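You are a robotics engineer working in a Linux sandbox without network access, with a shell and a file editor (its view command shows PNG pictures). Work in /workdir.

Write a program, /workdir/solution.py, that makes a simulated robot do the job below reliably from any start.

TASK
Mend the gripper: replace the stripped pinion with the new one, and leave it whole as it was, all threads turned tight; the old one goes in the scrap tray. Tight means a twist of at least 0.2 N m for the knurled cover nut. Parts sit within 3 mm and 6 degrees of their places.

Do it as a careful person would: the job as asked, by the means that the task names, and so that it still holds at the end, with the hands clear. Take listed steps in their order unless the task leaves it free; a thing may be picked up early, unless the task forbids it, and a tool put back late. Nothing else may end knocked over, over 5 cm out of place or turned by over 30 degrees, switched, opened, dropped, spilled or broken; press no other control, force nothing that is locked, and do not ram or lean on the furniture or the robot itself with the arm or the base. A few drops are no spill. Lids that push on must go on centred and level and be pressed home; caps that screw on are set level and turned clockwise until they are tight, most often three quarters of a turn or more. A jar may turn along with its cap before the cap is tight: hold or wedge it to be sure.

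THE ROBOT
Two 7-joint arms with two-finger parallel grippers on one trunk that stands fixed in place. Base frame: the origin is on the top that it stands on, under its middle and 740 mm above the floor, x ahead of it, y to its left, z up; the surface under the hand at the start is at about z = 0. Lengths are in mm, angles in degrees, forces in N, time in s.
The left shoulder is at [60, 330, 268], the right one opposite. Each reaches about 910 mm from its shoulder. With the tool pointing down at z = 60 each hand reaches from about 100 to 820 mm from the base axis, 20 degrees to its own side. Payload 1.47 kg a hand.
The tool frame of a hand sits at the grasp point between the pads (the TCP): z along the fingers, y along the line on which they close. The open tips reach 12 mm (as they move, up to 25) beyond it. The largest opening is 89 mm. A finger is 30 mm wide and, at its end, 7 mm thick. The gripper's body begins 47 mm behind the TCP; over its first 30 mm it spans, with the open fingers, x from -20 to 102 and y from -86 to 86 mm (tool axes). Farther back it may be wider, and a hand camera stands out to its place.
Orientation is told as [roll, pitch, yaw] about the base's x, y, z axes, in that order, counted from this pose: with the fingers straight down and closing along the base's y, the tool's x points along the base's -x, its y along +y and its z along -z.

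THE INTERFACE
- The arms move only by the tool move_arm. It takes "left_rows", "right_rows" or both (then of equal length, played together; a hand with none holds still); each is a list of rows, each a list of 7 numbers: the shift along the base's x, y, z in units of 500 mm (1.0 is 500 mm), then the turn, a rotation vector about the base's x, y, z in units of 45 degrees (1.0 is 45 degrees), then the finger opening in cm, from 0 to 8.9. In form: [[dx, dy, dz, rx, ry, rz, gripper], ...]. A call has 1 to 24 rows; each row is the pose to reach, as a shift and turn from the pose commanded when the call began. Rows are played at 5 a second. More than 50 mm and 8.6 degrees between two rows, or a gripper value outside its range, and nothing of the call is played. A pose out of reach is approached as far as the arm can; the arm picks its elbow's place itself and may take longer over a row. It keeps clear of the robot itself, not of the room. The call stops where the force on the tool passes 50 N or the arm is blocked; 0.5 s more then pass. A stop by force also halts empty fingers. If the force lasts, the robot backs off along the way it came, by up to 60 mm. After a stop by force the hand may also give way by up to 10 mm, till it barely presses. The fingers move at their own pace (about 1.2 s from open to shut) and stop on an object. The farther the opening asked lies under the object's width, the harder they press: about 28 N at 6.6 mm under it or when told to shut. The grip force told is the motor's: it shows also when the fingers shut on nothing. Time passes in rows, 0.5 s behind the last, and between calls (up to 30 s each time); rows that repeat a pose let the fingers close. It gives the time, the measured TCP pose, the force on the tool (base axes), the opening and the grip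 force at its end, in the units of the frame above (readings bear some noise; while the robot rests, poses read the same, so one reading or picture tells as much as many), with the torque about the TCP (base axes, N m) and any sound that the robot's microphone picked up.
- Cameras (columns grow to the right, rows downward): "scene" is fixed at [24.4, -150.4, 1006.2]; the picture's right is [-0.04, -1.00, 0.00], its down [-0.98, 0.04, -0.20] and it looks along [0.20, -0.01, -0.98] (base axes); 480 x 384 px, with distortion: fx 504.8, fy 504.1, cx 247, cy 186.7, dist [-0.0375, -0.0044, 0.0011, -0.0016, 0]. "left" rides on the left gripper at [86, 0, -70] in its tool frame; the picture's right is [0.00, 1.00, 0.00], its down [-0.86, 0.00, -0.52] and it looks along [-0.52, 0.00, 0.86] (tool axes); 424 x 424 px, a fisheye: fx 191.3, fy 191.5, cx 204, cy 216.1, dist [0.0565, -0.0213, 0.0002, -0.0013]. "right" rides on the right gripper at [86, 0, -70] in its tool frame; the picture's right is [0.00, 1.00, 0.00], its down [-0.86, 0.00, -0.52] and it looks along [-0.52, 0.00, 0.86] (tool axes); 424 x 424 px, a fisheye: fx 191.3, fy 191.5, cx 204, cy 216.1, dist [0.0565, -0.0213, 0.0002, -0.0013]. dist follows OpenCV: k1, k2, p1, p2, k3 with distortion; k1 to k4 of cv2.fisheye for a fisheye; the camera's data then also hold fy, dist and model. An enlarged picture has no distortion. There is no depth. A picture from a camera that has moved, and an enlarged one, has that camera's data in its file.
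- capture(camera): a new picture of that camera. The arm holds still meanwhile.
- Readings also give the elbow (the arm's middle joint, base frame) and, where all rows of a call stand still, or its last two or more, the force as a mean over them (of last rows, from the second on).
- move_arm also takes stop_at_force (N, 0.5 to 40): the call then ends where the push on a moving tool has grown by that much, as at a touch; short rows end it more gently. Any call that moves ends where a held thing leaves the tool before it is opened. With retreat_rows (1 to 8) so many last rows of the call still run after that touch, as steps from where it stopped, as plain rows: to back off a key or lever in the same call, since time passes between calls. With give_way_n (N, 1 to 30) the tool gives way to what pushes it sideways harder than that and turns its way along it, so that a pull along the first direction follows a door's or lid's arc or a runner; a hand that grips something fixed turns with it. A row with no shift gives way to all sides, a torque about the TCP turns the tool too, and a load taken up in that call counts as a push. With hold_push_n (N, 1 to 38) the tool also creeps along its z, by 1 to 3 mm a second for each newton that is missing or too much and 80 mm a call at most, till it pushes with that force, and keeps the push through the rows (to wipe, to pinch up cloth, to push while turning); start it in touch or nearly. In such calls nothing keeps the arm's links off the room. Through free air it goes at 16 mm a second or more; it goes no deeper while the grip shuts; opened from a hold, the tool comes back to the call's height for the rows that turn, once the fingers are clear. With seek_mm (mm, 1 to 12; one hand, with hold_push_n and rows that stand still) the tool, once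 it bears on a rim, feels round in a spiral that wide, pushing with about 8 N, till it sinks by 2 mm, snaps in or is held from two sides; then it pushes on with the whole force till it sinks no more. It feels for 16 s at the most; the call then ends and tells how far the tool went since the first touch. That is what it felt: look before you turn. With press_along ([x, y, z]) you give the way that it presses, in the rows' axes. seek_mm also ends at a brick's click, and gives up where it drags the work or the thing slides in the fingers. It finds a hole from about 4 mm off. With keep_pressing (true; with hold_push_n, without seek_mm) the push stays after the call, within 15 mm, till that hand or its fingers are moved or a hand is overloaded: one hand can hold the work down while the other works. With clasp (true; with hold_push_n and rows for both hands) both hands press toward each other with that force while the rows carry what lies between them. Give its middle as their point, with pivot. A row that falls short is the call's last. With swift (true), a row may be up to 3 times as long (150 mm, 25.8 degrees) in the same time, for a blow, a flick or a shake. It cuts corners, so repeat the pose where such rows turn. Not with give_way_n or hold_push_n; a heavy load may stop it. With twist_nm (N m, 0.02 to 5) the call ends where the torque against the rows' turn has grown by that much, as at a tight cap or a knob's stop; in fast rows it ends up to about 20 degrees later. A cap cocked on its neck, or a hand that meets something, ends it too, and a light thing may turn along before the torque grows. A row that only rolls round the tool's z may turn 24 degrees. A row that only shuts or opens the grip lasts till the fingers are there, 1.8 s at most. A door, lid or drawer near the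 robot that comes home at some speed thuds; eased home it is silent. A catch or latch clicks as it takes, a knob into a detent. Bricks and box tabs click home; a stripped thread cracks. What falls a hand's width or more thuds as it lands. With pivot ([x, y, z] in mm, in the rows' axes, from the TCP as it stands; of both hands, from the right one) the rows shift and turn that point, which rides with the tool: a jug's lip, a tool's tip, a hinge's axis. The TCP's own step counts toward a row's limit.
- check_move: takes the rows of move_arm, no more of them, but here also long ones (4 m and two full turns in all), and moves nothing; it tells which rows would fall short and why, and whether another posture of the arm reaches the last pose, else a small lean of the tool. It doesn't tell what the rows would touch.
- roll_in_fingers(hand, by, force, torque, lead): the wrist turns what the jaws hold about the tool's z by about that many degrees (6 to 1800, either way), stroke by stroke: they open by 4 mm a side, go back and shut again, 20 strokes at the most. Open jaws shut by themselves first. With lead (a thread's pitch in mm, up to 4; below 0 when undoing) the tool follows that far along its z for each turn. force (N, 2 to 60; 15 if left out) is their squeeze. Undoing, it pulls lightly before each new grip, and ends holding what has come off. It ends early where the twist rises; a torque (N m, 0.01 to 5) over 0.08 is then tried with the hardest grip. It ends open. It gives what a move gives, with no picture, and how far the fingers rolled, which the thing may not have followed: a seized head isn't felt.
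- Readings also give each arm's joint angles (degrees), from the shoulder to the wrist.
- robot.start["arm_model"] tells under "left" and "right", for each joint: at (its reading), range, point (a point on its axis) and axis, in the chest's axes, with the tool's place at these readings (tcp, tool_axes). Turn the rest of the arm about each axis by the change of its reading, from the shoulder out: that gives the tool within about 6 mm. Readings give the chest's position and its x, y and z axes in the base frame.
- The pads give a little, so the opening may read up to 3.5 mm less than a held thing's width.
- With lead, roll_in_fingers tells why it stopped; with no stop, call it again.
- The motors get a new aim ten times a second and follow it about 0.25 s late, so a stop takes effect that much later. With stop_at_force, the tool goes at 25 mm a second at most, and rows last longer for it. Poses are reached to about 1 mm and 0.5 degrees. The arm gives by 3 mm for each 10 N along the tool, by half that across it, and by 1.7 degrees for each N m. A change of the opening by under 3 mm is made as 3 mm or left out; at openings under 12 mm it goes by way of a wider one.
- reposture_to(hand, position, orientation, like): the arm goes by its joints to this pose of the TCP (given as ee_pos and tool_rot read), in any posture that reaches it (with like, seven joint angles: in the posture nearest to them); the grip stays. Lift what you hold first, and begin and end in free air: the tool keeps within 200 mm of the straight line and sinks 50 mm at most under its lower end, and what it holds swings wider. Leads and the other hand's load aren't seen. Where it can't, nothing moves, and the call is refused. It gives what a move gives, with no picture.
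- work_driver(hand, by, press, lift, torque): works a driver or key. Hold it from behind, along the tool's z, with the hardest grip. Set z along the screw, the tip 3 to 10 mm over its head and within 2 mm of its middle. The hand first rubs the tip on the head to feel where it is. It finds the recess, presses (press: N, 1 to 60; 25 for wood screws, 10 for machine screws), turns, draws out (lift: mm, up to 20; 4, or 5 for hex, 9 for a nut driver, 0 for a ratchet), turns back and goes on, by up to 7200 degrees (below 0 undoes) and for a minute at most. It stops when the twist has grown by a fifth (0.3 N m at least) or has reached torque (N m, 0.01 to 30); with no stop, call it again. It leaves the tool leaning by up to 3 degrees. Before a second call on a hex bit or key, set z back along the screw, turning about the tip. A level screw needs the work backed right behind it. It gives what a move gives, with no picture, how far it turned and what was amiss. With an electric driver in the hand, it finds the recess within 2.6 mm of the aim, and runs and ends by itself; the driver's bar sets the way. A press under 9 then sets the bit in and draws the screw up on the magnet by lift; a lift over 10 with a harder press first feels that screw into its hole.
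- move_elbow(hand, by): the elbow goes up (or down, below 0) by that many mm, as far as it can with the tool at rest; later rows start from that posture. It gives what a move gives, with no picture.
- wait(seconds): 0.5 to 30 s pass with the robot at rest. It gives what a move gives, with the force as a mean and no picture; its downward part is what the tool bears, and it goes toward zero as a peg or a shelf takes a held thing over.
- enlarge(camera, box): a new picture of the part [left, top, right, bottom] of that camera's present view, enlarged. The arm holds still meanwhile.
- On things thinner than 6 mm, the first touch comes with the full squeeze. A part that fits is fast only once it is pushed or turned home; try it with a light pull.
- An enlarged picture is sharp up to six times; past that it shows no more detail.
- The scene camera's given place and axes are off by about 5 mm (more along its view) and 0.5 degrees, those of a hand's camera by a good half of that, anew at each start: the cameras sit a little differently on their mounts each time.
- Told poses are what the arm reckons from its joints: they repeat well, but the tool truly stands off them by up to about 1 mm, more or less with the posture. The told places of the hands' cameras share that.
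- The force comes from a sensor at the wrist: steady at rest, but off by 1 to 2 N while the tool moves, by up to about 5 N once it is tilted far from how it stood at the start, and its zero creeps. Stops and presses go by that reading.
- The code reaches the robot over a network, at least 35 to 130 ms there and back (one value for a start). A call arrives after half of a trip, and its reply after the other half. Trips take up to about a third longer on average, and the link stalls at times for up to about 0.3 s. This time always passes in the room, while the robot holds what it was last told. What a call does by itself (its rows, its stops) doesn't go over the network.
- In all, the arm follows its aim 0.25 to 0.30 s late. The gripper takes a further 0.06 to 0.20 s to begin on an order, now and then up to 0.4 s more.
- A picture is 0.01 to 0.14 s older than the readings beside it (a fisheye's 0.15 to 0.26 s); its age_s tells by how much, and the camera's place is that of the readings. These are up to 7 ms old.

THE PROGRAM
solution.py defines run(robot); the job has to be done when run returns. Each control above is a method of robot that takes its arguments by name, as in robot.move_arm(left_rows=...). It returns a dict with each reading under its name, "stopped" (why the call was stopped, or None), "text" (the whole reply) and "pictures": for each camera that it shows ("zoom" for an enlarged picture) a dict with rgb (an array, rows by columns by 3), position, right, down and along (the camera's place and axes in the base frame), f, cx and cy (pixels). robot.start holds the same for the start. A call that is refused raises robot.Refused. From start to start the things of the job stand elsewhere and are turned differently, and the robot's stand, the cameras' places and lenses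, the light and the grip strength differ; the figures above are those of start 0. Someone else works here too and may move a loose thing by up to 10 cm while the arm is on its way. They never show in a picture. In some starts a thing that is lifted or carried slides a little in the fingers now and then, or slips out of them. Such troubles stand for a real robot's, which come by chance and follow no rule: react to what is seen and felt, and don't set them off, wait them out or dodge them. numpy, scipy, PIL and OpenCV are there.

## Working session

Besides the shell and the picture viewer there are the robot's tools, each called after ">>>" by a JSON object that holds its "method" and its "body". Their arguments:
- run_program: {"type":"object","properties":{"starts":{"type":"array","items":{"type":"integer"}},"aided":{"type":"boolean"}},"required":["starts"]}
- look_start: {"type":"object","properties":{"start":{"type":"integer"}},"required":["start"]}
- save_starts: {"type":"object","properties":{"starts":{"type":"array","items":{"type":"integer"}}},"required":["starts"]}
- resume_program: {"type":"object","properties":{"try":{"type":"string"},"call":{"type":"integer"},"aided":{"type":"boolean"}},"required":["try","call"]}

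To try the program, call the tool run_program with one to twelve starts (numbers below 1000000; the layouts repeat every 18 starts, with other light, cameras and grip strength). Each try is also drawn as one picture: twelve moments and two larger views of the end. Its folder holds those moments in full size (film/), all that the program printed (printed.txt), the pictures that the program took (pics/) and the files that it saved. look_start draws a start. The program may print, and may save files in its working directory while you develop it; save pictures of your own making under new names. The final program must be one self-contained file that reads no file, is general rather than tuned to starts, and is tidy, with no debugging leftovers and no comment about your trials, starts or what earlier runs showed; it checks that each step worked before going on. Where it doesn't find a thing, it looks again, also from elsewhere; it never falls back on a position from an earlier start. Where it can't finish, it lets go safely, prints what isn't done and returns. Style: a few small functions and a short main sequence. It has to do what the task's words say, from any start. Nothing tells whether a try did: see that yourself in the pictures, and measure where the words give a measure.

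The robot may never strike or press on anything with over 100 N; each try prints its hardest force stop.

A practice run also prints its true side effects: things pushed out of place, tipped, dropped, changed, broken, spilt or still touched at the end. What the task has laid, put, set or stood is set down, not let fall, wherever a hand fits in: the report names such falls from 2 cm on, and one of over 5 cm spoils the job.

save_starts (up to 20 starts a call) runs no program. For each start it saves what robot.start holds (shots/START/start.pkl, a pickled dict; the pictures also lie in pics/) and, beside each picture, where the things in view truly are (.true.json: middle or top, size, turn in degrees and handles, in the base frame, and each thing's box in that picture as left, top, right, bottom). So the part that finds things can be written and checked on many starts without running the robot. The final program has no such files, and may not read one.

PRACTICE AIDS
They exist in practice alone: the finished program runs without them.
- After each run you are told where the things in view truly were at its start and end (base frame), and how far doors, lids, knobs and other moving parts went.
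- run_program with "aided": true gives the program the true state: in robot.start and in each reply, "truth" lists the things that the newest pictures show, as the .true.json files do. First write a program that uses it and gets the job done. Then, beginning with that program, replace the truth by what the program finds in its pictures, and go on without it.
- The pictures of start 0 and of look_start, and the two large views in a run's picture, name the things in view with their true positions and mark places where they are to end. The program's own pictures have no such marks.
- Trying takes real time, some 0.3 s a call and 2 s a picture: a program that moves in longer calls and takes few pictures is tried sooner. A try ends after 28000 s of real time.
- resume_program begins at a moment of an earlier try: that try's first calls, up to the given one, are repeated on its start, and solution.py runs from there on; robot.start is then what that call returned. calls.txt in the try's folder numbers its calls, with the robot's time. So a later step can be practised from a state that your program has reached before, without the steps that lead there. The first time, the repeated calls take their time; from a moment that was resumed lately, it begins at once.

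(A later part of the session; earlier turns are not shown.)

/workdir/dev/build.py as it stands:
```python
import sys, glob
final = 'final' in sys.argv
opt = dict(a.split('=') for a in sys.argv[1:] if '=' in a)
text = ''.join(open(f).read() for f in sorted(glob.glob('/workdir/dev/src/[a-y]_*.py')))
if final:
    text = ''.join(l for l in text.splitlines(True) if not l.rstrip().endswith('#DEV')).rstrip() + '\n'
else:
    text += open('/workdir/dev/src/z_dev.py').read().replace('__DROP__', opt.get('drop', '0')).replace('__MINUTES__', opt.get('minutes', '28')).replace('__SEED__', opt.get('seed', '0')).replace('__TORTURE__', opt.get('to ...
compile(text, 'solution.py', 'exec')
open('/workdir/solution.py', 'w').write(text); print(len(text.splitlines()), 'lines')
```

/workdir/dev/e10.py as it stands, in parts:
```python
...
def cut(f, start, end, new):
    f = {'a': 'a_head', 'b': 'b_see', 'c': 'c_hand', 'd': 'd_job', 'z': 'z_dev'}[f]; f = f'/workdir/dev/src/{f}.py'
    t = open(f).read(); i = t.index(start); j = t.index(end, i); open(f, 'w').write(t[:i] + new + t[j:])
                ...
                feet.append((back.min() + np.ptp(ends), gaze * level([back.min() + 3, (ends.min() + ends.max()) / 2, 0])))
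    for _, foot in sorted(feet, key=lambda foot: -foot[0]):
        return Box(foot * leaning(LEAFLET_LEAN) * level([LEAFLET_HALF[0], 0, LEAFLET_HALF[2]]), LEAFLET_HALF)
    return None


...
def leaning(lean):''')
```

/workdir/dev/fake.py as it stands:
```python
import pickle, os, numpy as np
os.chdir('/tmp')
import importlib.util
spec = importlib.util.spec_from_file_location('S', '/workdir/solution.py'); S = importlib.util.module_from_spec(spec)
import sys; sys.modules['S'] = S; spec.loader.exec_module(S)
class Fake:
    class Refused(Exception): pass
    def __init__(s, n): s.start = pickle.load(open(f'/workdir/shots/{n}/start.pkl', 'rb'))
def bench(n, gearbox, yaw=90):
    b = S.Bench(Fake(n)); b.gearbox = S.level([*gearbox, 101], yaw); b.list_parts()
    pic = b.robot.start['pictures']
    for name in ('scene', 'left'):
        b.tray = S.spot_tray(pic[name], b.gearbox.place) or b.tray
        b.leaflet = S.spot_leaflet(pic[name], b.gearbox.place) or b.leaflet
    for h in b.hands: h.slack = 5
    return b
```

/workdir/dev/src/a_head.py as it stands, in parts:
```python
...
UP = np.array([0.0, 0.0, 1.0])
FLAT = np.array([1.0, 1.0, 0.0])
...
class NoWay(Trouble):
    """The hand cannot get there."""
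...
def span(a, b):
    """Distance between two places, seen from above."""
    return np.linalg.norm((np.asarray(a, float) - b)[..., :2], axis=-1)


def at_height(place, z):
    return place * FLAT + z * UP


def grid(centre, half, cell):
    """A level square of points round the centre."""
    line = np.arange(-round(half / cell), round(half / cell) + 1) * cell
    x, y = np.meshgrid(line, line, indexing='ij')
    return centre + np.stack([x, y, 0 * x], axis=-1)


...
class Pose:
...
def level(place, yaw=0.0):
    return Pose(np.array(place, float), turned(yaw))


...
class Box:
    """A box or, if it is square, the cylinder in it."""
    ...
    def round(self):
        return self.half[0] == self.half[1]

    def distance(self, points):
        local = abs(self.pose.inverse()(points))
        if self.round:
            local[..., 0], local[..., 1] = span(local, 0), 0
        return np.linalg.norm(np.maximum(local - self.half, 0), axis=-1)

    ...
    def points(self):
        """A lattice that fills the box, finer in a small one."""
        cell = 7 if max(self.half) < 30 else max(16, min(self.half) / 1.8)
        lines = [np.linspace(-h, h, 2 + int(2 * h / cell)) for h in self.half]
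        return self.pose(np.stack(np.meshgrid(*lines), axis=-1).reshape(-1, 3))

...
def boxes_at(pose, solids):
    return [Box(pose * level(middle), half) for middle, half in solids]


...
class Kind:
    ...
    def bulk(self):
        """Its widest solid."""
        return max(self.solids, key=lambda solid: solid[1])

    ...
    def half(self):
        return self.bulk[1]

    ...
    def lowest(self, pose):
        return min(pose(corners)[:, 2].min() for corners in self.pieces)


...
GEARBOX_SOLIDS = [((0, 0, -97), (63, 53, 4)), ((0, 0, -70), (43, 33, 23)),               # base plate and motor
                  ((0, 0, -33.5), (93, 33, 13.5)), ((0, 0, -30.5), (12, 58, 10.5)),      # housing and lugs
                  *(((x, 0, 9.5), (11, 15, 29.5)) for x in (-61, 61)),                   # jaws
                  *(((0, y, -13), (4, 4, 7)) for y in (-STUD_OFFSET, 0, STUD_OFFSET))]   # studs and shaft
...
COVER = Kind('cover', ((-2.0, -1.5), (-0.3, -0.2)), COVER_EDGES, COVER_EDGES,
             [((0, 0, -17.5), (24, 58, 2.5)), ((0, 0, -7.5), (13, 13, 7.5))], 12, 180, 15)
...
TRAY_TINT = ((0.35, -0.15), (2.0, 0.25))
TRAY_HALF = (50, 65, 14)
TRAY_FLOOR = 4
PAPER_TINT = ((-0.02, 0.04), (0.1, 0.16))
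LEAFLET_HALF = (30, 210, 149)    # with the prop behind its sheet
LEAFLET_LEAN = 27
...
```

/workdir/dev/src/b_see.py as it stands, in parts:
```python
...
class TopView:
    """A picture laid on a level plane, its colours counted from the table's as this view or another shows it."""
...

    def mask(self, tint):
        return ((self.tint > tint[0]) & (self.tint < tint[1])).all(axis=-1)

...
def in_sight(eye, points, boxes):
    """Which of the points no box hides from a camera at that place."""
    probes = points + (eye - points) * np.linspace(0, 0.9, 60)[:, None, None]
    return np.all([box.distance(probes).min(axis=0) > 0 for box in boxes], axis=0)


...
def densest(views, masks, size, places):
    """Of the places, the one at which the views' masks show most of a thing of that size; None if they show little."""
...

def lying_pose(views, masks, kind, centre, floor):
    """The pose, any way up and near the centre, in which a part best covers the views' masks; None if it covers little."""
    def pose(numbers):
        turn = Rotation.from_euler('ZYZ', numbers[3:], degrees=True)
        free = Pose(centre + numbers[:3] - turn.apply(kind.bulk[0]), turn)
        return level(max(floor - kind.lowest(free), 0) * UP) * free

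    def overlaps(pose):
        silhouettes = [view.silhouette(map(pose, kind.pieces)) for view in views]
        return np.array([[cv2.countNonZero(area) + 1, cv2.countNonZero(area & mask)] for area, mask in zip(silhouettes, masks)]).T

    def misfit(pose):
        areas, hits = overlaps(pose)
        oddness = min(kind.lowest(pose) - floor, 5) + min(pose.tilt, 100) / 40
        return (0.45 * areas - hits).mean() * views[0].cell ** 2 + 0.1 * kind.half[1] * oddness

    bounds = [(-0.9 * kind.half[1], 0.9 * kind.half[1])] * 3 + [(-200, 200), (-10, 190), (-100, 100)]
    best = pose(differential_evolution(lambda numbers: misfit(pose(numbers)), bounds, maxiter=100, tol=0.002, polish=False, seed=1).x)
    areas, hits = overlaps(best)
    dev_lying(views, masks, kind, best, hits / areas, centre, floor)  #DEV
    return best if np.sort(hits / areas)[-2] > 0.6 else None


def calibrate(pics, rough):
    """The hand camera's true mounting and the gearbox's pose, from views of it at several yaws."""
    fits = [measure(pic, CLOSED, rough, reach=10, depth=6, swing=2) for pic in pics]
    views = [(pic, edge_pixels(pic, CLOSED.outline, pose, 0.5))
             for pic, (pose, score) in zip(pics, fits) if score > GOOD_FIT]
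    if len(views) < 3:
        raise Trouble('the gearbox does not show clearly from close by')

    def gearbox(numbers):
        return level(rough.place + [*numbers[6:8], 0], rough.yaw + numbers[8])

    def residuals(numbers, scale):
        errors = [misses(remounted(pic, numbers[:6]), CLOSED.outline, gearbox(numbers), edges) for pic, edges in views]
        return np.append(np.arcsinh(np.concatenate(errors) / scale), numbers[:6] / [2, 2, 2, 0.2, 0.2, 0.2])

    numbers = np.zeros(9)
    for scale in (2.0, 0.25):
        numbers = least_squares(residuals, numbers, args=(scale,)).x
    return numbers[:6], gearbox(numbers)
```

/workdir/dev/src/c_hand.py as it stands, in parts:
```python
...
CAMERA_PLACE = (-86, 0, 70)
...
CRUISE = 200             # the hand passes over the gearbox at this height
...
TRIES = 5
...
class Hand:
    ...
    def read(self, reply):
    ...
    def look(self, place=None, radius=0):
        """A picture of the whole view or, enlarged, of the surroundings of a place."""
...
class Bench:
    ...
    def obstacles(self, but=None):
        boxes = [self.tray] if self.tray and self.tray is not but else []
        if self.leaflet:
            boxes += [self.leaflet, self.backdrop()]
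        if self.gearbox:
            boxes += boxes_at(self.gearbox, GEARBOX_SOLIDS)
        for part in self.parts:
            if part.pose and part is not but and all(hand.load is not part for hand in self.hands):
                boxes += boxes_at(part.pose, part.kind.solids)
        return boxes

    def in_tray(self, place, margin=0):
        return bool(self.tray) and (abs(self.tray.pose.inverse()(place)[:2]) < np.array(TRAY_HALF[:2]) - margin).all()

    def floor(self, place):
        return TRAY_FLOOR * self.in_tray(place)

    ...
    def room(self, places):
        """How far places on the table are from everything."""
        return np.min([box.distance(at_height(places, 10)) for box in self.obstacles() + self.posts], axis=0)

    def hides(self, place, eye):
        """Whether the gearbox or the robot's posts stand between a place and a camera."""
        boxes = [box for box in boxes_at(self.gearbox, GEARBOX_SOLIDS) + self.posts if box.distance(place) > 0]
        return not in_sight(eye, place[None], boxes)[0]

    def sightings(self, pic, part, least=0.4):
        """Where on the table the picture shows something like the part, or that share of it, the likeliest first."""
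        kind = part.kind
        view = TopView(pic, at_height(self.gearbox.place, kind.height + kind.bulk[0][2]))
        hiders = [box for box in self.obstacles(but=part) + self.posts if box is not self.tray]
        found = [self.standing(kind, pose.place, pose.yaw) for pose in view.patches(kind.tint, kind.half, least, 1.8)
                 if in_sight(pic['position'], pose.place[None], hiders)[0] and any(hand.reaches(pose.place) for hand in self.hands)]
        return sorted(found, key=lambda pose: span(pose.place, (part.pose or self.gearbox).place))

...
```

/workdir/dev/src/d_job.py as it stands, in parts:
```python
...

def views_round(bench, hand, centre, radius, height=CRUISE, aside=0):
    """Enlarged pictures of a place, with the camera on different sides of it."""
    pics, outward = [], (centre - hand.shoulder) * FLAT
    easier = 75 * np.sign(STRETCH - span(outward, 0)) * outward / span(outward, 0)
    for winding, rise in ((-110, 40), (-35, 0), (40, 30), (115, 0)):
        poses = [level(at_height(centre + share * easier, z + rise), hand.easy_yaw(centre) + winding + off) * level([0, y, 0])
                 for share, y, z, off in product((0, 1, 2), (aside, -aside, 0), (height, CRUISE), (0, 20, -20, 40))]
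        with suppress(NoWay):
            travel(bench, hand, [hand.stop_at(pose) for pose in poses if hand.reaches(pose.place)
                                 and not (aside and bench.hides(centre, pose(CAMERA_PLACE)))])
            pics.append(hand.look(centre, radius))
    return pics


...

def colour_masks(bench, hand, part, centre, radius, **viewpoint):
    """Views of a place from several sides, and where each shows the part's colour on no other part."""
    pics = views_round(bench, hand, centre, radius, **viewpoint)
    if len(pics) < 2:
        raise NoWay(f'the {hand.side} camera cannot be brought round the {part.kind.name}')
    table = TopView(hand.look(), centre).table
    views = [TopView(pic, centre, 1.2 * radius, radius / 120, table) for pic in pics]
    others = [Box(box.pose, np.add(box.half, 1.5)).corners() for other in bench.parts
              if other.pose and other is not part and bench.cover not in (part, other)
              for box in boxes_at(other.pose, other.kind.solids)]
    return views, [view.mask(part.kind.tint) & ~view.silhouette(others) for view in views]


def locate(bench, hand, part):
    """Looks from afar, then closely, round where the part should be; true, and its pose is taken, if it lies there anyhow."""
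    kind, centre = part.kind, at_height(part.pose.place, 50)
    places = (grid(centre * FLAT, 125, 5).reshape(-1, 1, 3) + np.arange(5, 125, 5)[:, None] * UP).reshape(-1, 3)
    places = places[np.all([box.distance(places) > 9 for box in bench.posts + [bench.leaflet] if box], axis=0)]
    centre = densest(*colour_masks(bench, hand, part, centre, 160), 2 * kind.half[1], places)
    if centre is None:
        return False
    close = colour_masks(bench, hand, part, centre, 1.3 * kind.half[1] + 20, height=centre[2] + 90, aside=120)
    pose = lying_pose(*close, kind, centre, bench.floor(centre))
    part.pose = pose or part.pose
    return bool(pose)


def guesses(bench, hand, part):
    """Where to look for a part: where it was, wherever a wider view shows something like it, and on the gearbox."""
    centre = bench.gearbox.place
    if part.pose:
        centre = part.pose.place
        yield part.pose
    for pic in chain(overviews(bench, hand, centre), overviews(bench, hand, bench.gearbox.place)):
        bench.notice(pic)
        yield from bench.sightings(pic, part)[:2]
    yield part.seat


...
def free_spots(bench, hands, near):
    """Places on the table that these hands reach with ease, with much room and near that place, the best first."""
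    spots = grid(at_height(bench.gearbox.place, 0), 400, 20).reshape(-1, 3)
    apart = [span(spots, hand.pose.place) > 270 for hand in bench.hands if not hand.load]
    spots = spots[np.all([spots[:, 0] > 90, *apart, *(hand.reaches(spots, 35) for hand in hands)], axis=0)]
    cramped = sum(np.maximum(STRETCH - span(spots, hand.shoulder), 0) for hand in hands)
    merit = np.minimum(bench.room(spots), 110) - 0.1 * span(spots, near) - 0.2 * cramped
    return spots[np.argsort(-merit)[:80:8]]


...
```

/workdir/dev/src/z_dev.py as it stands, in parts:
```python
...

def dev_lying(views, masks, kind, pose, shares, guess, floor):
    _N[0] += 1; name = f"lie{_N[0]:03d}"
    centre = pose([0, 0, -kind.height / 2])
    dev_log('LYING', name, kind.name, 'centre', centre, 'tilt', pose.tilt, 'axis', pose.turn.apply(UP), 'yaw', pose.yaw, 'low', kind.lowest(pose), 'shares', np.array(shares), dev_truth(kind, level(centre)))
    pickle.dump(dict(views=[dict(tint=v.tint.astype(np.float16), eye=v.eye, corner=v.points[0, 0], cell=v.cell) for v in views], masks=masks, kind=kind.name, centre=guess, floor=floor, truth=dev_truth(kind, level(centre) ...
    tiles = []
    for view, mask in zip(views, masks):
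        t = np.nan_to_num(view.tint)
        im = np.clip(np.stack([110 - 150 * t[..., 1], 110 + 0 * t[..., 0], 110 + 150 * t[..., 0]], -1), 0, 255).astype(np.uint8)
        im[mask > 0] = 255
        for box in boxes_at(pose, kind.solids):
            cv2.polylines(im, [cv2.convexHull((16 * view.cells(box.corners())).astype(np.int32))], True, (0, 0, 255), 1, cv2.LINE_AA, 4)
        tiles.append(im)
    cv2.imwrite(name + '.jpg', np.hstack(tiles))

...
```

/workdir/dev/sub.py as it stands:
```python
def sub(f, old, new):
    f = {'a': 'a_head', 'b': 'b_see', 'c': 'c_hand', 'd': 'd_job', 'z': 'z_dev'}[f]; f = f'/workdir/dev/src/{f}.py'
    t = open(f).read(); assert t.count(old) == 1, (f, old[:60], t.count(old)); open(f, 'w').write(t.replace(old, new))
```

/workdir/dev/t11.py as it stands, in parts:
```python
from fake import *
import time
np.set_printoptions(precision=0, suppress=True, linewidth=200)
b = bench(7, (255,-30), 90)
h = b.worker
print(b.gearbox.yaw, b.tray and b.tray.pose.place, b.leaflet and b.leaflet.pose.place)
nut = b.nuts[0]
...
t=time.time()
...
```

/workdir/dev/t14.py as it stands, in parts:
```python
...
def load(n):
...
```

```bash
cd /workdir/dev; cat > e11.py <<'E'
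from sub import sub
from e10 import cut
sub('b', '''    for _, foot in sorted(feet, key=lambda foot: -foot[0]):
        return Box(foot * leaning(LEAFLET_LEAN) * level([LEAFLET_HALF[0], 0, LEAFLET_HALF[2]]), LEAFLET_HALF)
    return None
''', '''    if not feet:
        return None
    foot = max(feet, key=lambda foot: foot[0])[1]
    return Box(foot * leaning(LEAFLET_LEAN) * level([LEAFLET_HALF[0], 0, LEAFLET_HALF[2]]), LEAFLET_HALF)
''')
sub('a', '''TRAY_FLOOR = 4
''', '''TRAY_WALLS = [*(((x, 0, 0), (2, 65, 14)) for x in (-48, 48)), *(((0, y, 0), (50, 2, 14)) for y in (-63, 63))]
TRAY_FLOOR = 4
''')
sub('c', '''        boxes = [self.tray] if self.tray and self.tray is not but else []
''', '''        boxes = boxes_at(self.tray.pose, TRAY_WALLS) if self.tray and self.tray is not but else []
''')
sub('c', '''for box in self.obstacles() + self.posts], axis=0)

    def hides(self, place, eye):
        """Whether the gearbox or the robot's posts stand between a place and a camera."""
        boxes = [box for box in boxes_at(self.gearbox, GEARBOX_SOLIDS) + self.posts if box.distance(place) > 0]
        return not in_sight(eye, place[None], boxes)[0]
''', '''for box in [*self.obstacles(), *self.posts, self.tray]], axis=0)

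    def hiders(self, part):
        """What is tall enough to hide the part."""
        return [box for box in self.obstacles(but=part) + self.posts if box.corners()[:, 2].max() > 40]
''')
sub('c', '''        hiders = [box for box in self.obstacles(but=part) + self.posts if box is not self.tray]
''', '''        hiders = self.hiders(part)
''')
sub('d', '''def views_round(bench, hand, centre, radius, height=CRUISE, aside=0):
    """Enlarged pictures of a place, with the camera on different sides of it."""
''', '''def views_round(bench, hand, centre, radius, height=CRUISE, aside=0, hiders=()):
    """Enlarged pictures of a place, with the camera on different sides of it and past the hiders."""
''')
sub('d', '''                                 and not (aside and bench.hides(centre, pose(CAMERA_PLACE)))])
''', '''                                 and in_sight(pose(CAMERA_PLACE), centre[None], hiders).all()])
''')
cut('d', 'def colour_masks', 'def guesses', '''def colour_masks(bench, hand, part, centre, radius, **viewpoint):
    """Views of a place from several sides, and where each shows the part's colour on no other part."""
    pics = views_round(bench, hand, centre, radius, **viewpoint)
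    if len(pics) < 2:
        raise NoWay(f'the {hand.side} camera cannot be brought round the {part.kind.name}')
    table = TopView(hand.look(), centre).table
    views = [TopView(pic, centre, 1.2 * radius, radius / 120, table) for pic in pics]
    others = [Box(box.pose, np.add(box.half, 1.5)).corners() for other in bench.parts
              if other.pose and other is not part and bench.cover not in (part, other)
              for box in boxes_at(other.pose, other.kind.solids)]
    tint = np.add(part.kind.tint, [[0, 0], [bench.in_tray(centre), 0]])    # the tray reddens what lies in it
    return views, [view.mask(tint) & ~view.mask(TRAY_TINT) & ~view.silhouette(others) for view in views]


def locate(bench, hand, part):
    """Looks from afar, then closely, round where the part should be; true, and its pose is taken, if it lies there anyhow."""
    kind, centre = part.kind, at_height(part.pose.place, 50)
    places = (grid(centre * FLAT, 125, 5).reshape(-1, 1, 3) + np.arange(5, 125, 5)[:, None] * UP).reshape(-1, 3)
    places = places[np.all([box.distance(places) > 9 for box in bench.posts + [bench.leaflet] if box], axis=0)]
    centre = densest(*colour_masks(bench, hand, part, centre, 160), 2 * kind.half[1], places)
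    if centre is None:
        return False
    hiders = [box for box in bench.hiders(part) if box.distance(centre) > 0]
    views, masks = colour_masks(bench, hand, part, centre, 1.3 * kind.half[1] + 20, height=centre[2] + 90, aside=120, hiders=hiders)
    pose = lying_pose(views, masks, hiders, kind, centre, bench.floor(centre))
    part.pose = pose or part.pose
    return bool(pose)


''')
cut('b', 'def lying_pose', 'def calibrate', '''def lying_pose(views, masks, hiders, kind, centre, floor):
    """The pose, any way up and near the centre, in which a part best covers the views' masks; None if it covers little."""
    def pose(numbers):
        turn = Rotation.from_euler('ZYZ', numbers[3:], degrees=True)
        free = Pose(centre + numbers[:3] - turn.apply(kind.bulk[0]), turn)
        return level(max(floor - kind.lowest(free), 0) * UP) * free

    def overlaps(pose):
        """For each view, how many cells of the part lie on the mask and how many are in sight beside it."""
        corners = [pose(piece) for piece in kind.pieces]
        return np.array([[cv2.countNonZero(silhouette & cells) for cells in pair]
                         for silhouette, pair in zip((view.silhouette(corners) for view in views), zip(masks, blanks))]).T

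    def misfit(numbers):
        guess = pose(numbers)
        hits, misses = overlaps(guess)
        oddness = min(kind.lowest(guess) - floor, 5) + min(guess.tilt, 100) / 40
        return (0.45 * misses - 0.55 * hits).mean() * views[0].cell ** 2 + 0.1 * kind.half[1] * oddness

    blanks = [(view.in_sight(hiders) & (mask == 0)).astype(np.uint8) for view, mask in zip(views, masks)]
    shifts = [(-0.9 * kind.half[1], 0.9 * kind.half[1])] * 3
    fits = [differential_evolution(misfit, [*shifts, (-200, 200), tilts, (-100, 100)], maxiter=80, popsize=10, tol=0.002,
                                   polish=False, seed=1) for tilts in ((-10, 45), (45, 135), (135, 190))]
    best = pose(min(fits, key=lambda fit: fit.fun).x)
    hits, misses = overlaps(best)
    dev_lying(views, masks, kind, best, hits / (hits + misses + 1), centre, floor, hiders, [fit.fun for fit in fits])  #DEV
    return best if (hits > 1.5 * misses + 500).sum() > 1 else None


''')
sub('b', '''    def mask(self, tint):''', '''    def in_sight(self, boxes):
        """The cells that the picture shows and none of the boxes hides."""
        cells = in_sight(self.eye, self.points[::3, ::3].reshape(-1, 3), boxes).reshape(self.points[::3, ::3].shape[:2])
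        return cv2.resize(cells.astype(np.uint8), self.points.shape[:2]) & np.isfinite(self.tint[..., 0])

    def mask(self, tint):''')
sub('b', '''    return np.all([box.distance(probes).min(axis=0) > 0 for box in boxes], axis=0)''', '''    return np.all([box.distance(probes).min(axis=0) > 0 for box in boxes], axis=0) & np.ones(len(points), bool)''')
sub('d', '''    merit = np.minimum(bench.room(spots), 110) - 0.1 * span(spots, near) - 0.2 * cramped
''', '''    short_of_tray = in_sight(at_height(near, 0), spots, [bench.tray])
    merit = np.minimum(bench.room(spots), 110) - 0.1 * span(spots, near) - 0.2 * cramped + 30 * short_of_tray
''')
sub('z', '''def dev_lying(views, masks, kind, pose, shares, guess, floor):''', '''def dev_lying(views, masks, kind, pose, shares, guess, floor, hiders, funs):''')
sub('z', ''''shares', np.array(shares),''', ''''shares', np.array(shares), np.array(funs),''')
sub('z', '''masks=masks, kind=kind.name,''', '''masks=masks, hiders=[((b.pose.place, b.pose.turn.as_quat()), b.half) for b in hiders], kind=kind.name,''')
E
python3 e11.py; python3 build.py; cat > t17.py <<'E'
from fake import *
import glob, cv2, re, time, sys
np.set_printoptions(precision=2, suppress=True, linewidth=200)
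S.dev_log = print
def view(d):
    v = S.TopView.__new__(S.TopView); n = len(d['tint'])
    v.tint, v.eye, v.cell = d['tint'].astype(np.float32), d['eye'], d['cell']
    v.points = S.grid(d['corner'] + np.array([1,1,0]) * (n-1)/2 * v.cell, (n-1)/2*v.cell, v.cell); return v
K = {k.name: k for k in (S.NUT, S.COVER, S.OLD_PINION, S.NEW_PINION)}
for f in sys.argv[1:]:
    f = f'/workdir/runs/{f}.pkl'
    d = pickle.load(open(f,'rb')); views = [view(x) for x in d['views']]; kind = K[d['kind']]
    log = open(os.path.dirname(f) + '/log.txt').read()
    m = re.search(r'CAL \[.*?\] \[(.*?)\] (\S+)', log); G = S.level([float(x) for x in m[1].split()], float(m[2]))
    hiders = S.boxes_at(G, S.GEARBOX_SOLIDS[1:]) + (S.boxes_at(G, S.COVER.solids) if kind is S.NUT else [])
    hiders = [b for b in hiders if b.distance(d['centre']) > 0]
    masks = d['masks']
    if d['floor']:
        tint = np.add(kind.tint, [[0,0],[1,0]]); masks = [(v.mask(tint) & ~v.mask(S.TRAY_TINT)).astype(np.uint8) for v in views]
    t = time.time(); p = S.lying_pose(views, masks, hiders, kind, d['centre'], d['floor']); print('    ', f[-22:], d['truth'], p is not None, round(time.time()-t,1))
E
python3 t17.py 035_start35/lie010 035_start35/lie062 035_start35/lie065 035_start25/lie020 035_start25/lie023 035_start35/lie044 035_start35/lie047 035_start35/lie050 034_start25/lie022 034_start25/lie034 034_start28/lie010 034_start28/lie062 034_start28/lie074 | cut -c1-200
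```

```text
1650 lines
LYING lie001 nut centre [340.37 -67.59  13.03] tilt 2.5142822335450288 axis [-0.03 -0.03  1.  ] yaw 75.20507982363588 low 5.189877543666224 shares [0.97 0.89 0.85 0.95] [-313.73 -295.23 -305.66] 
     035_start35/lie010.pkl TRUE [341.0, -67.0] top 19.0 yaw -159.0 tilt 0 True 3.0
LYING lie002 cover centre [354.24 -33.59  28.66] tilt 13.858995812485292 axis [-0.05  0.24  0.97] yaw 162.8538658877863 low 3.999999999999993 shares [0.96 0.99 0.99 0.99] [-2977.9  -2079.88 -2941.05] 
     035_start35/lie062.pkl TRUE [355.0, -34.0] top 49.0 yaw -18.0 tilt 11 True 4.0
LYING lie003 cover centre [355.1  -28.42  27.78] tilt 12.99106137770269 axis [-0.04  0.22  0.97] yaw 163.71668100547106 low 4.0 shares [0.97 0.99 0.99 0.98] [-3116.33 -2109.77 -3038.74] 
     035_start35/lie065.pkl TRUE [356.0, -29.0] top 48.0 yaw -16.0 tilt 11 True 3.6
LYING lie004 nut centre [298.56  15.97  15.84] tilt 6.531289541766909 axis [-0.11  0.    0.99] yaw -116.28179660824767 low 7.475489905010676 shares [0.   0.   0.89 0.91] [-135.12 -131.24 -131.6 ] 
     035_start25/lie020.pkl TRUE [299.0, 15.0] top 23.0 yaw -178.0 tilt 0 True 3.3
LYING lie005 nut centre [298.03  16.25  21.84] tilt 53.78535676175694 axis [0.68 0.43 0.59] yaw 11.267975080010881 low 10.023720443630037 shares [0.65 0.   0.8  0.82] [-88.58 -88.59 -82.05] 
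     035_start25/lie023.pkl TRUE [299.0, 15.0] top 23.0 yaw -178.0 tilt 0 True 3.7
LYING lie006 nut centre [222.07 -19.47   8.63] tilt 174.76398893038228 axis [-0.07 -0.06 -1.  ] yaw 50.67600815167018 low 0.0 shares [0.84 0.87 0.9  0.85] [-251.98 -211.78 -300.52] 
     035_start35/lie044.pkl TRUE [222.0, -20.0] top 15.0 yaw 114.0 tilt 180 True 2.6
LYING lie007 nut centre [174.65  43.75  13.77] tilt 92.50871348694378 axis [-0.97 -0.24 -0.04] yaw -73.28105987420513 low 0.4802181486637558 shares [0.78 0.87 0.94 0.84] [-185.26 -235.15 -185.61] 
     035_start35/lie047.pkl TRUE [175.0, 44.0] top 28.0 yaw -77.0 tilt 90 True 2.9
LYING lie008 nut centre [175.76  49.02  11.53] tilt 50.419103586490685 axis [-0.75 -0.16  0.64] yaw -179.59359577236796 low 0.0 shares [0.87 0.92 0.92 0.92] [-281.48 -288.56 -251.36] 
     035_start35/lie050.pkl TRUE [176.0, 49.0] top 27.0 yaw -3.0 tilt 48 True 2.4
LYING lie009 nut centre [154.01 -67.47  14.  ] tilt 85.94248406657263 axis [-0.94  0.33  0.07] yaw -125.87368892188758 low 1.0308499188227316 shares [0.89 0.9  0.89 0.89] [-227.66 -263.39 -227.07] 
     034_start25/lie022.pkl TRUE [154.0, -68.0] top 31.0 yaw 68.0 tilt 90 True 2.7
LYING lie010 nut centre [348.06 -26.66   8.3 ] tilt 176.36549862547477 axis [-0.03 -0.06 -1.  ] yaw 4.185964674602976 low -1.1102230246251565e-16 shares [0.9  0.86 0.87 0.87] [-226.57 -195.66 -263.09]
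     034_start25/lie034.pkl TRUE [348.0, -27.0] top 15.0 yaw 158.0 tilt 180 True 2.8
LYING lie011 nut centre [ 217.75 -137.03    8.15] tilt 4.956210466360007 axis [ 0.08 -0.03  1.  ] yaw -103.3188248843954 low 0.0 shares [0.91 0.9  0.89 0.85] [-305.95 -276.78 -296.32] 
     034_start28/lie010.pkl TRUE [218.0, -137.0] top 15.0 yaw -130.0 tilt 0 True 2.8
LYING lie012 cover centre [ 203.05 -223.49   10.4 ] tilt 178.20538450401673 axis [ 0.02  0.02 -1.  ] yaw 15.405392787807346 low 5.551115123125783e-16 shares [0.95 0.94 0.97 0.96] [-2979.5  -1980.14 -3
     034_start28/lie062.pkl TRUE [203.0, -223.0] top 20.0 yaw 16.0 tilt 180 True 3.8
LYING lie013 cover centre [ 301.29 -165.18   17.04] tilt 9.903578202798506 axis [-0.13 -0.11  0.99] yaw 45.00893382608033 low 2.3780353000334777 shares [0.82 0.96 0.98 0.92] [-1880.99 -1567.56 -1599.0
     034_start28/lie074.pkl TRUE [300.0, -167.0] top 33.0 yaw 46.0 tilt 17 True 4.8
```

```bash
cd /workdir; grep -H NOTICED runs/02[7-9]*/log.txt runs/03*/log.txt | grep -v None | cut -c1-140
```

```text
runs/027_start0/log.txt:NOTICED cover [317.7 120.8  20. ] [306.12 140.24  20.  ]
runs/027_start10/log.txt:NOTICED nut [ 412.1 -149.1   15. ] [ 441.32 -152.72   15.  ]
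runs/027_start12/log.txt:NOTICED nut [ 115.9  -148.99   15.  ] [ 90.   -96.19  15.  ]
runs/033_start28/log.txt:NOTICED new pinion [ 286.58 -205.67   26.  ] [ 351.18 -262.47   26.  ]
runs/033_start28/log.txt:NOTICED new pinion [ 351.18 -262.47   26.  ] [ 288.38 -206.27   26.  ]
runs/033_start28/log.txt:NOTICED new pinion [ 288.38 -206.27   26.  ] [ 357.21 -246.84   26.  ]
runs/033_start28/log.txt:NOTICED new pinion [ 357.21 -246.84   26.  ] [ 287.58 -206.67   26.  ]
```

```bash
cd /workdir/dev; python3 - <<'E'
from sub import sub
sub('d', '''    bench.bad_grips = []
    for _ in range(TRIES):''', '''    for _ in range(TRIES):''')
E
python3 build.py minutes=24; python3 t11.py | head -12
```

```text
1649 lines
89.99999999999999 [299. 105.  14.] [519.  42. 119.]
[[ 95. -90.   0.]
 [115. -10.   0.]
 [115.  30.   0.]
 [155. 110.   0.]
 [375. 350.   0.]
 [355. 350.   0.]
 [455. 350.   0.]
 [335. 350.   0.]
 [175.  70.   0.]
 [315. 370.   0.]] 0.0042531490325927734
0 [139. 139. 138. 138. 138. 133. 128. 106. 106. 106. 106. 106.  73.  70.  70.  70.  70.  70.  70.  70.  70.  70.] True 0.3
```

>>> {"method": "run_program", "body": {"starts": [54,55,58,50,46,43], "aided": true}}

```text
start 54: the program ran to its end; ended at 1056 s after 774 calls; force stops 0; side effects: none; picture: runs/036_start54/film.png
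truly, at the start (base frame, mm): gripper jaw middle [298.0, -152.0, 105.0], turned -90.0 degrees; gripper jaw middle [312.0, -208.0, 105.0], turned 90.0 degrees; new pinion middle [329.0, -366.0, 13.0], turned 102.0 degrees; gear cover middle [305.0, -180.0, 91.0], turned -90.0 degrees; knurled cover nut middle [258.0, -180.0, 93.0], turned -90.0 degrees; knurled cover nut middle [352.0, -180.0, 93.0], turned -90.0 degrees; stripped pinion middle [305.0, -180.0, 83.0], turned -90.0 degrees; scrap top [227.0, -1.0, 4.0], turned -79.0 degrees; leaflet middle [520.0, -125.0, 133.0], turned -90.0 degrees; scrap tray middle [227.0, -1.0, 14.0], turned -79.0 degrees
truly, at the end (base frame, mm): gripper jaw middle [298.0, -152.0, 105.0], turned -90.0 degrees; gripper jaw middle [312.0, -208.0, 105.0], turned 90.0 degrees; new pinion middle [305.0, -180.0, 83.0], turned 157.0 degrees; gear cover middle [305.0, -181.0, 91.0], turned -90.0 degrees; knurled cover nut middle [258.0, -180.0, 93.0], turned 164.0 degrees; knurled cover nut middle [352.0, -180.0, 93.0], turned 166.0 degrees; stripped pinion middle [228.0, -1.0, 17.0], turned -105.0 degrees; scrap top [227.0, -1.0, 4.0], turned -79.0 degrees

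start 55: the program ran to its end; ended at 906 s after 684 calls; force stops 0; side effects: none; picture: runs/036_start55/film.png
truly, at the start (base frame, mm): gripper jaw middle [298.0, 48.0, 105.0], turned -90.0 degrees; gripper jaw middle [312.0, -8.0, 105.0], turned 90.0 degrees; new pinion middle [428.0, -300.0, 13.0], turned 108.0 degrees; gear cover middle [305.0, 20.0, 91.0], turned -90.0 degrees; knurled cover nut middle [258.0, 20.0, 93.0], turned -90.0 degrees; knurled cover nut middle [352.0, 20.0, 93.0], turned -90.0 degrees; stripped pinion middle [305.0, 20.0, 83.0], turned -90.0 degrees; scrap top [232.0, 322.0, 4.0], turned -111.0 degrees; leaflet middle [554.0, -18.0, 133.0], turned -80.0 degrees; scrap tray middle [232.0, 322.0, 14.0], turned -111.0 degrees
truly, at the end (base frame, mm): gripper jaw middle [298.0, 48.0, 105.0], turned -90.0 degrees; gripper jaw middle [312.0, -8.0, 105.0], turned 90.0 degrees; new pinion middle [305.0, 20.0, 83.0], turned 113.0 degrees; gear cover middle [305.0, 20.0, 91.0], turned -90.0 degrees; knurled cover nut middle [258.0, 20.0, 93.0], turned 171.0 degrees; knurled cover nut middle [352.0, 20.0, 93.0], turned 149.0 degrees; stripped pinion middle [243.0, 349.0, 17.0], turned -12.0 degrees; scrap top [232.0, 322.0, 4.0], turned -111.0 degrees
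the cover slipped out of the fingers

start 58: the program crashed; ended at 801 s after 912 calls; force stops 0; side effects: gr nut1 is still touched; picture: runs/036_start58/film.png
truly, at the start (base frame, mm): gripper jaw middle [198.0, -202.0, 105.0], turned -90.0 degrees; gripper jaw middle [212.0, -258.0, 105.0], turned 90.0 degrees; new pinion middle [404.0, -409.0, 13.0], turned -155.0 degrees; gear cover middle [205.0, -230.0, 91.0], turned -90.0 degrees; knurled cover nut middle [158.0, -230.0, 93.0], turned -90.0 degrees; knurled cover nut middle [252.0, -230.0, 93.0], turned -90.0 degrees; stripped pinion middle [205.0, -230.0, 83.0], turned -90.0 degrees; scrap top [136.0, -84.0, 4.0], turned -74.0 degrees; leaflet middle [480.0, -136.0, 133.0], turned -85.0 degrees; scrap tray middle [136.0, -84.0, 14.0], turned -74.0 degrees
truly, at the end (base frame, mm): gripper jaw middle [198.0, -202.0, 105.0], turned -90.0 degrees; gripper jaw middle [212.0, -258.0, 105.0], turned 90.0 degrees; new pinion middle [205.0, -230.0, 83.0], turned -113.0 degrees; gear cover middle [205.0, -230.0, 91.0], turned -90.0 degrees; knurled cover nut middle [158.0, -230.0, 93.0], turned -14.0 degrees; knurled cover nut middle [254.0, -229.0, 106.0], turned -173.0 degrees; stripped pinion middle [154.0, -96.0, 17.0], turned -15.0 degrees; scrap top [136.0, -84.0, 4.0], turned -74.0 degrees; scrap tray middle [136.0, -84.0, 14.0], turned -74.0 degrees; leaflet middle [480.0, -136.0, 133.0], turned -85.0 degrees
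Traceback (most recent call last):
  File "solution.py", line 1491, in run
    steps[0](bench)
    ~~~~~~~~^^^^^^^
  File "solution.py", line 1462, in fit_nuts
    if not all([fit_nut(bench, nut) for nut in bench.nuts]):
                ~~~~~~~^^^^^^^^^^^^
  File "solution.py", line 1422, in fit_nut
    carry(bench, hand, nut, to_stud)
    ~~~~~^^^^^^^^^^^^^^^^^^^^^^^^^^^
  File "solution.py", line 1206, in carry
    elif deliver(bench, hand):
         ~~~~~~~^^^^^^^^^^^^^
  File "solution.py", line 1388, in to_stud
    return put_on(bench, hand, start_thread)
  File "solution.py", line 1330, in put_on
    hand.follow(raised(goal, kind.entry + 3))
    ~~~~~~~~~~~^^^^^^^^^^^^^^^^^^^^^^^^^^^^^^
  File "solution.py", line 644, in follow
    return any(self.play(path[k:k + 24], **guards) for k in range(0, len(path), 24))
  File "solution.py", line 644, in <genexpr>
    return any(self.play(path[k:k + 24], **guards) for k in range(0, len(path), 24))
               ~~~~~~~~~^^^^^^^^^^^^^^^^^^^^^^^^^^
  File "solution.py", line 635, in play
    reply = self.read(self.robot.move_arm(**self.rows(path), **guards))
                      ~~~~~~~~~~~~~~~~~~~^^^^^^^^^^^^^^^^^^^^^^^^^^^^^
  File "solution.py", line 1526, in call
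    dev_trace(); raise Watchdog()
                 ^^^^^^^^^^^^^^^^
<run_path>.Watchdog

start 50: the program crashed; ended at 1063 s after 820 calls; force stops 0; side effects: none; picture: runs/036_start50/film.png
truly, at the start (base frame, mm): gripper jaw middle [248.0, -202.0, 105.0], turned -90.0 degrees; gripper jaw middle [262.0, -258.0, 105.0], turned 90.0 degrees; new pinion middle [129.0, -232.0, 13.0], turned 9.0 degrees; gear cover middle [255.0, -230.0, 91.0], turned -90.0 degrees; knurled cover nut middle [208.0, -230.0, 93.0], turned -90.0 degrees; knurled cover nut middle [302.0, -230.0, 93.0], turned -90.0 degrees; stripped pinion middle [255.0, -230.0, 83.0], turned -90.0 degrees; scrap top [343.0, 35.0, 4.0], turned -103.0 degrees; leaflet middle [485.0, -335.0, 133.0], turned -89.0 degrees; scrap tray middle [343.0, 35.0, 14.0], turned -103.0 degrees
truly, at the end (base frame, mm): gripper jaw middle [248.0, -202.0, 105.0], turned -90.0 degrees; gripper jaw middle [262.0, -258.0, 105.0], turned 90.0 degrees; gear cover middle [255.0, -231.0, 91.0], turned -90.0 degrees; knurled cover nut middle [208.0, -230.0, 93.0], turned 76.0 degrees; knurled cover nut middle [96.0, -127.0, 11.0], turned 123.0 degrees; stripped pinion middle [345.0, 33.0, 17.0], turned -45.0 degrees; scrap top [343.0, 35.0, 4.0], turned -103.0 degrees; leaflet middle [485.0, -335.0, 133.0], turned -89.0 degrees; scrap tray middle [343.0, 35.0, 14.0], turned -103.0 degrees
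Traceback (most recent call last):
  File "solution.py", line 1491, in run
    steps[0](bench)
    ~~~~~~~~^^^^^^^
  File "solution.py", line 1462, in fit_nuts
    if not all([fit_nut(bench, nut) for nut in bench.nuts]):
                ~~~~~~~^^^^^^^^^^^^
  File "solution.py", line 1422, in fit_nut
    carry(bench, hand, nut, to_stud)
    ~~~~~^^^^^^^^^^^^^^^^^^^^^^^^^^^
  File "solution.py", line 1203, in carry
    take(bench, hand, part)
    ~~~~^^^^^^^^^^^^^^^^^^^
  File "solution.py", line 1193, in take
    if pick_up(bench, hand, part):
       ~~~~~~~^^^^^^^^^^^^^^^^^^^
  File "solution.py", line 1176, in pick_up
    if not locate(bench, hand, part):
           ~~~~~~^^^^^^^^^^^^^^^^^^^
  File "solution.py", line 1053, in locate
    views, masks = colour_masks(bench, hand, part, centre, 1.3 * kind.half[1] + 20, height=centre[2] + 90, aside=120, hiders=hiders)
                   ~~~~~~~~~~~~^^^^^^^^^^^^^^^^^^^^^^^^^^^^^^^^^^^^^^^^^^^^^^^^^^^^^^^^^^^^^^^^^^^^^^^^^^^^^^^^^^^^^^^^^^^^^^^^^^^^^
  File "solution.py", line 1032, in colour_masks
    pics = views_round(bench, hand, centre, radius, **viewpoint)
  File "solution.py", line 971, in views_round
    travel(bench, hand, [hand.stop_at(pose) for pose in poses if hand.reaches(pose.place)
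    ~~~~~~^^^^^^^^^^^^^^^^^^^^^^^^^^^^^^^^^^^^^^^^^^^^^^^^^^^^^^^^^^^^^^^^^^^^^^^^^^^^^^^
  File "solution.py", line 907, in travel
    if IN_REACH in verdict and hand.pursue(list(route)) and hand.pursue([near]):
                               ~~~~~~~~~~~^^^^^^^^^^^^^
  File "solution.py", line 652, in pursue
    self.play(path[:24])
    ~~~~~~~~~^^^^^^^^^^^
  File "solution.py", line 635, in play
    reply = self.read(self.robot.move_arm(**self.rows(path), **guards))
                      ~~~~~~~~~~~~~~~~~~~^^^^^^^^^^^^^^^^^^^^^^^^^^^^^
  File "solution.py", line 1526, in call
    dev_trace(); raise Watchdog()
                 ^^^^^^^^^^^^^^^^
<run_path>.Watchdog

start 46: the program ran to its end; ended at 852 s after 631 calls; force stops 0; side effects: none; picture: runs/036_start46/film.png
truly, at the start (base frame, mm): gripper jaw middle [283.0, -74.0, 105.0], turned -45.0 degrees; gripper jaw middle [333.0, -103.0, 105.0], turned 135.0 degrees; new pinion middle [289.0, -204.0, 13.0], turned -40.0 degrees; gear cover middle [308.0, -88.0, 91.0], turned -45.0 degrees; knurled cover nut middle [274.0, -122.0, 93.0], turned -45.0 degrees; knurled cover nut middle [341.0, -55.0, 93.0], turned -45.0 degrees; scrap top [174.0, 135.0, 4.0], turned -22.0 degrees; leaflet middle [552.0, 27.0, 133.0], turned -40.0 degrees; scrap tray middle [174.0, 135.0, 14.0], turned -22.0 degrees
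truly, at the end (base frame, mm): gripper jaw middle [283.0, -74.0, 105.0], turned -45.0 degrees; gripper jaw middle [333.0, -103.0, 105.0], turned 135.0 degrees; gear cover middle [308.0, -89.0, 91.0], turned -45.0 degrees; knurled cover nut middle [274.0, -122.0, 93.0], turned 75.0 degrees; knurled cover nut middle [341.0, -55.0, 93.0], turned 58.0 degrees; stripped pinion middle [173.0, 136.0, 17.0], turned -37.0 degrees; scrap top [174.0, 135.0, 4.0], turned -22.0 degrees; leaflet middle [552.0, 27.0, 133.0], turned -40.0 degrees; scrap tray middle [174.0, 135.0, 14.0], turned -22.0 degrees

start 43: the program ran to its end; ended at 787 s after 584 calls; force stops 0; side effects: none; picture: runs/036_start43/film.png
truly, at the start (base frame, mm): gripper jaw middle [248.0, -2.0, 105.0], turned -90.0 degrees; gripper jaw middle [262.0, -58.0, 105.0], turned 90.0 degrees; new pinion middle [348.0, -253.0, 13.0], turned 173.0 degrees; gear cover middle [255.0, -30.0, 91.0], turned -90.0 degrees; knurled cover nut middle [208.0, -30.0, 93.0], turned -90.0 degrees; knurled cover nut middle [302.0, -30.0, 93.0], turned -90.0 degrees; stripped pinion middle [255.0, -30.0, 83.0], turned -90.0 degrees; scrap top [299.0, 114.0, 4.0], turned -169.0 degrees; leaflet middle [519.0, 53.0, 133.0], turned -92.0 degrees; scrap tray middle [299.0, 114.0, 14.0], turned -169.0 degrees
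truly, at the end (base frame, mm): gripper jaw middle [248.0, -2.0, 105.0], turned -90.0 degrees; gripper jaw middle [262.0, -58.0, 105.0], turned 90.0 degrees; new pinion middle [255.0, -30.0, 83.0], turned 158.0 degrees; gear cover middle [255.0, -29.0, 91.0], turned -90.0 degrees; knurled cover nut middle [208.0, -30.0, 93.0], turned 170.0 degrees; knurled cover nut middle [302.0, -30.0, 93.0], turned -23.0 degrees; stripped pinion middle [299.0, 115.0, 17.0], turned 29.0 degrees; scrap top [299.0, 114.0, 4.0], turned -169.0 degrees
```

```bash
cd /workdir; for s in 54 55 58 50 46 43; do echo == $s checks $(grep -c 'check\]' runs/036_start$s/log.txt) $(stat -c %y runs/036_start$s/log.txt runs/036_start$s/fit001.jpg | cut -c12-19); grep -E 'STEP|LYING|DENSEST|SLIPPED|NOTICED|Refused|passed its limit|SITS|TWIST' runs/036_start$s/log.txt | cut -c1-200 | tr '\n' ';' | sed 's/==== STEP//g' | cut -c1-1500; echo; done
```

```text
== 54 checks 0 04:14:58 03:53:22
 survey;NOTICED new pinion None [ 326.75 -367.95   26.  ]; take_off_nuts; take_off_cover; scrap_old_pinion; fit_new_pinion;DENSEST [ 435.24 -316.89   40.  ] [0.94 0.83 0.78 0.77];LYING lie025 new pinion centre [ 455.96 -318.58   51.97] tilt 121.09 axis [ 0.61  0.6  -0.52] yaw -66.16 low 38.28 shares [1.   1.   0.93 0.94] [-577.28 -615.79 -606.37] TRUE [360.0, -292.0] top 26.0 ;DENSEST [ 558.88 -205.76   75.  ] [1. 1. 1. 1.];NOTICED new pinion [ 463.88 -310.76   45.25] [ 357.75 -296.95   26.  ];SITS new pinion across 1.19 along -1.51; fit_cover;SITS cover across 0.22 along -0.32; fit_nuts;TWIST idle 0.0 gripped 0.06;SITS nut across 0.69 along -0.59;TWIST idle 0.01 gripped -0.04;SITS nut across 0.68 along -0.9; check_tray;

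== 55 checks 0 04:12:52 03:53:18
 survey;NOTICED new pinion None [ 428.65 -306.99   26.  ]; take_off_nuts; take_off_cover; scrap_old_pinion; fit_new_pinion;SITS new pinion across 0.54 along -2.3; fit_cover;SLIPPED cover [444.3 298.9  47.3 150.1  -0. ];SITS cover across 0.2 along 0.14; fit_nuts;TWIST idle 0.0 gripped 0.0;SITS nut across 0.35 along -0.44;TWIST idle 0.0 gripped 0.02;SITS nut across 0.34 along -0.97; check_tray;

== 58 checks 270 04:16:09 03:53:00
 survey;NOTICED new pinion None [ 405.38 -411.67   26.  ]; take_off_nuts; take_off_cover; scrap_old_pinion; fit_new_pinion;SITS new pinion across 0.29 along -1.32; fit_cover;SITS cover across 0.38 along -0.39; fit_nuts;TWIST idle 0.0 gripped -0.04;SITS nut across 0.34 along 0.4;

== 50 checks 0 04:16:10 03:52:54
 survey;NOTICED new pinion None [ 131.14 -234.02   26.  ]; take_off_nuts; take_off_cover;NOTICED nut [  95.1  -130.43   15.  ] [175.14 -53.02  15.  ]; scrap_old_pinion; fit_new_pinion;DENSEST [  99.87 -155.4    15.  ] [0.77 0.76 0.76 0.76];LYING lie027 new pinion centre [  97.15 -158.33   20.79] tilt 34.81 axis [-0.01 -0.57  0.82] yaw -103.2 low 0.0 shares [0.94 0.84 0.92 0.91] [-553.28 -506.42 -505.32] TRUE [97.0, -158.0] top 43.0 yaw ;DENSEST [  90.45 -150.53   15.  ] [0.78 0.76 0.76 0.75];LYING lie030 new pinion centre [  89.79 -155.78   21.04] tilt 36.43 axis [-0.12 -0.58  0.8 ] yaw -58.81 low -0.0 shares [0.95 0.92 0.93 0.92] [-603.41 -576.5  -500.13] TRUE [90.0, -156.0] top 46.0 yaw;DENSEST [  83.2  -163.33    5.  ] [0.74 0.73 0.71 0.73];LYING lie031 new pinion centre [  80.89 -161.85   13.42] tilt 1.36 axis [ 0.02 -0.    1.  ] yaw -157.45 low 0.0 shares [0.89 0.93 0.9  0.9 ] [-648.47 -466.98 -395.9 ] TRUE [81.0, -162.0] top 26.0 yaw ;SITS new pinion across 0.91 along -0.85; fit_cover;SITS cover across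 0.24 along -0.76; fit_nuts;TWIST idle 0.0 gripped -0.05;TWIST idle -0.01 gripped -0.02;SITS nut across 0.16 along -0.35;DENSEST [  95.14 -128.02   10.  ] [0.72 0.72 0.75 0.65];

== 46 checks 0 04:11:58 03:53:01
 survey;NOTICED new pinion None [ 286.47 -206.02   26.  ]; take_off_nuts; take_off_cover; scrap_old_pinion; fit_new_pinion;SITS new pinion across 0.75 along -0.83; fit_cover;SITS cover across 0.45 along -0.75; fit_nuts;TWIST idle 0.0 gripped -0.02;SITS nut across 0.55 along 0.18;TWIST idle -0.01 gripped -0.05;SITS nut across 0.62 along 0.34; check_tray;

== 43 checks 0 04:10:08 03:52:56
 survey;NOTICED new pinion None [ 346.94 -252.35   26.  ]; take_off_nuts; take_off_cover; scrap_old_pinion; fit_new_pinion;SITS new pinion across 0.47 along -1.97; fit_cover;SITS cover across 0.49 along 0.01; fit_nuts;TWIST idle -0.01 gripped 0.0;SITS nut across 0.09 along -0.78;TWIST idle 0.0 gripped 0.03;SITS nut across 0.72 along -0.53; check_tray;
```

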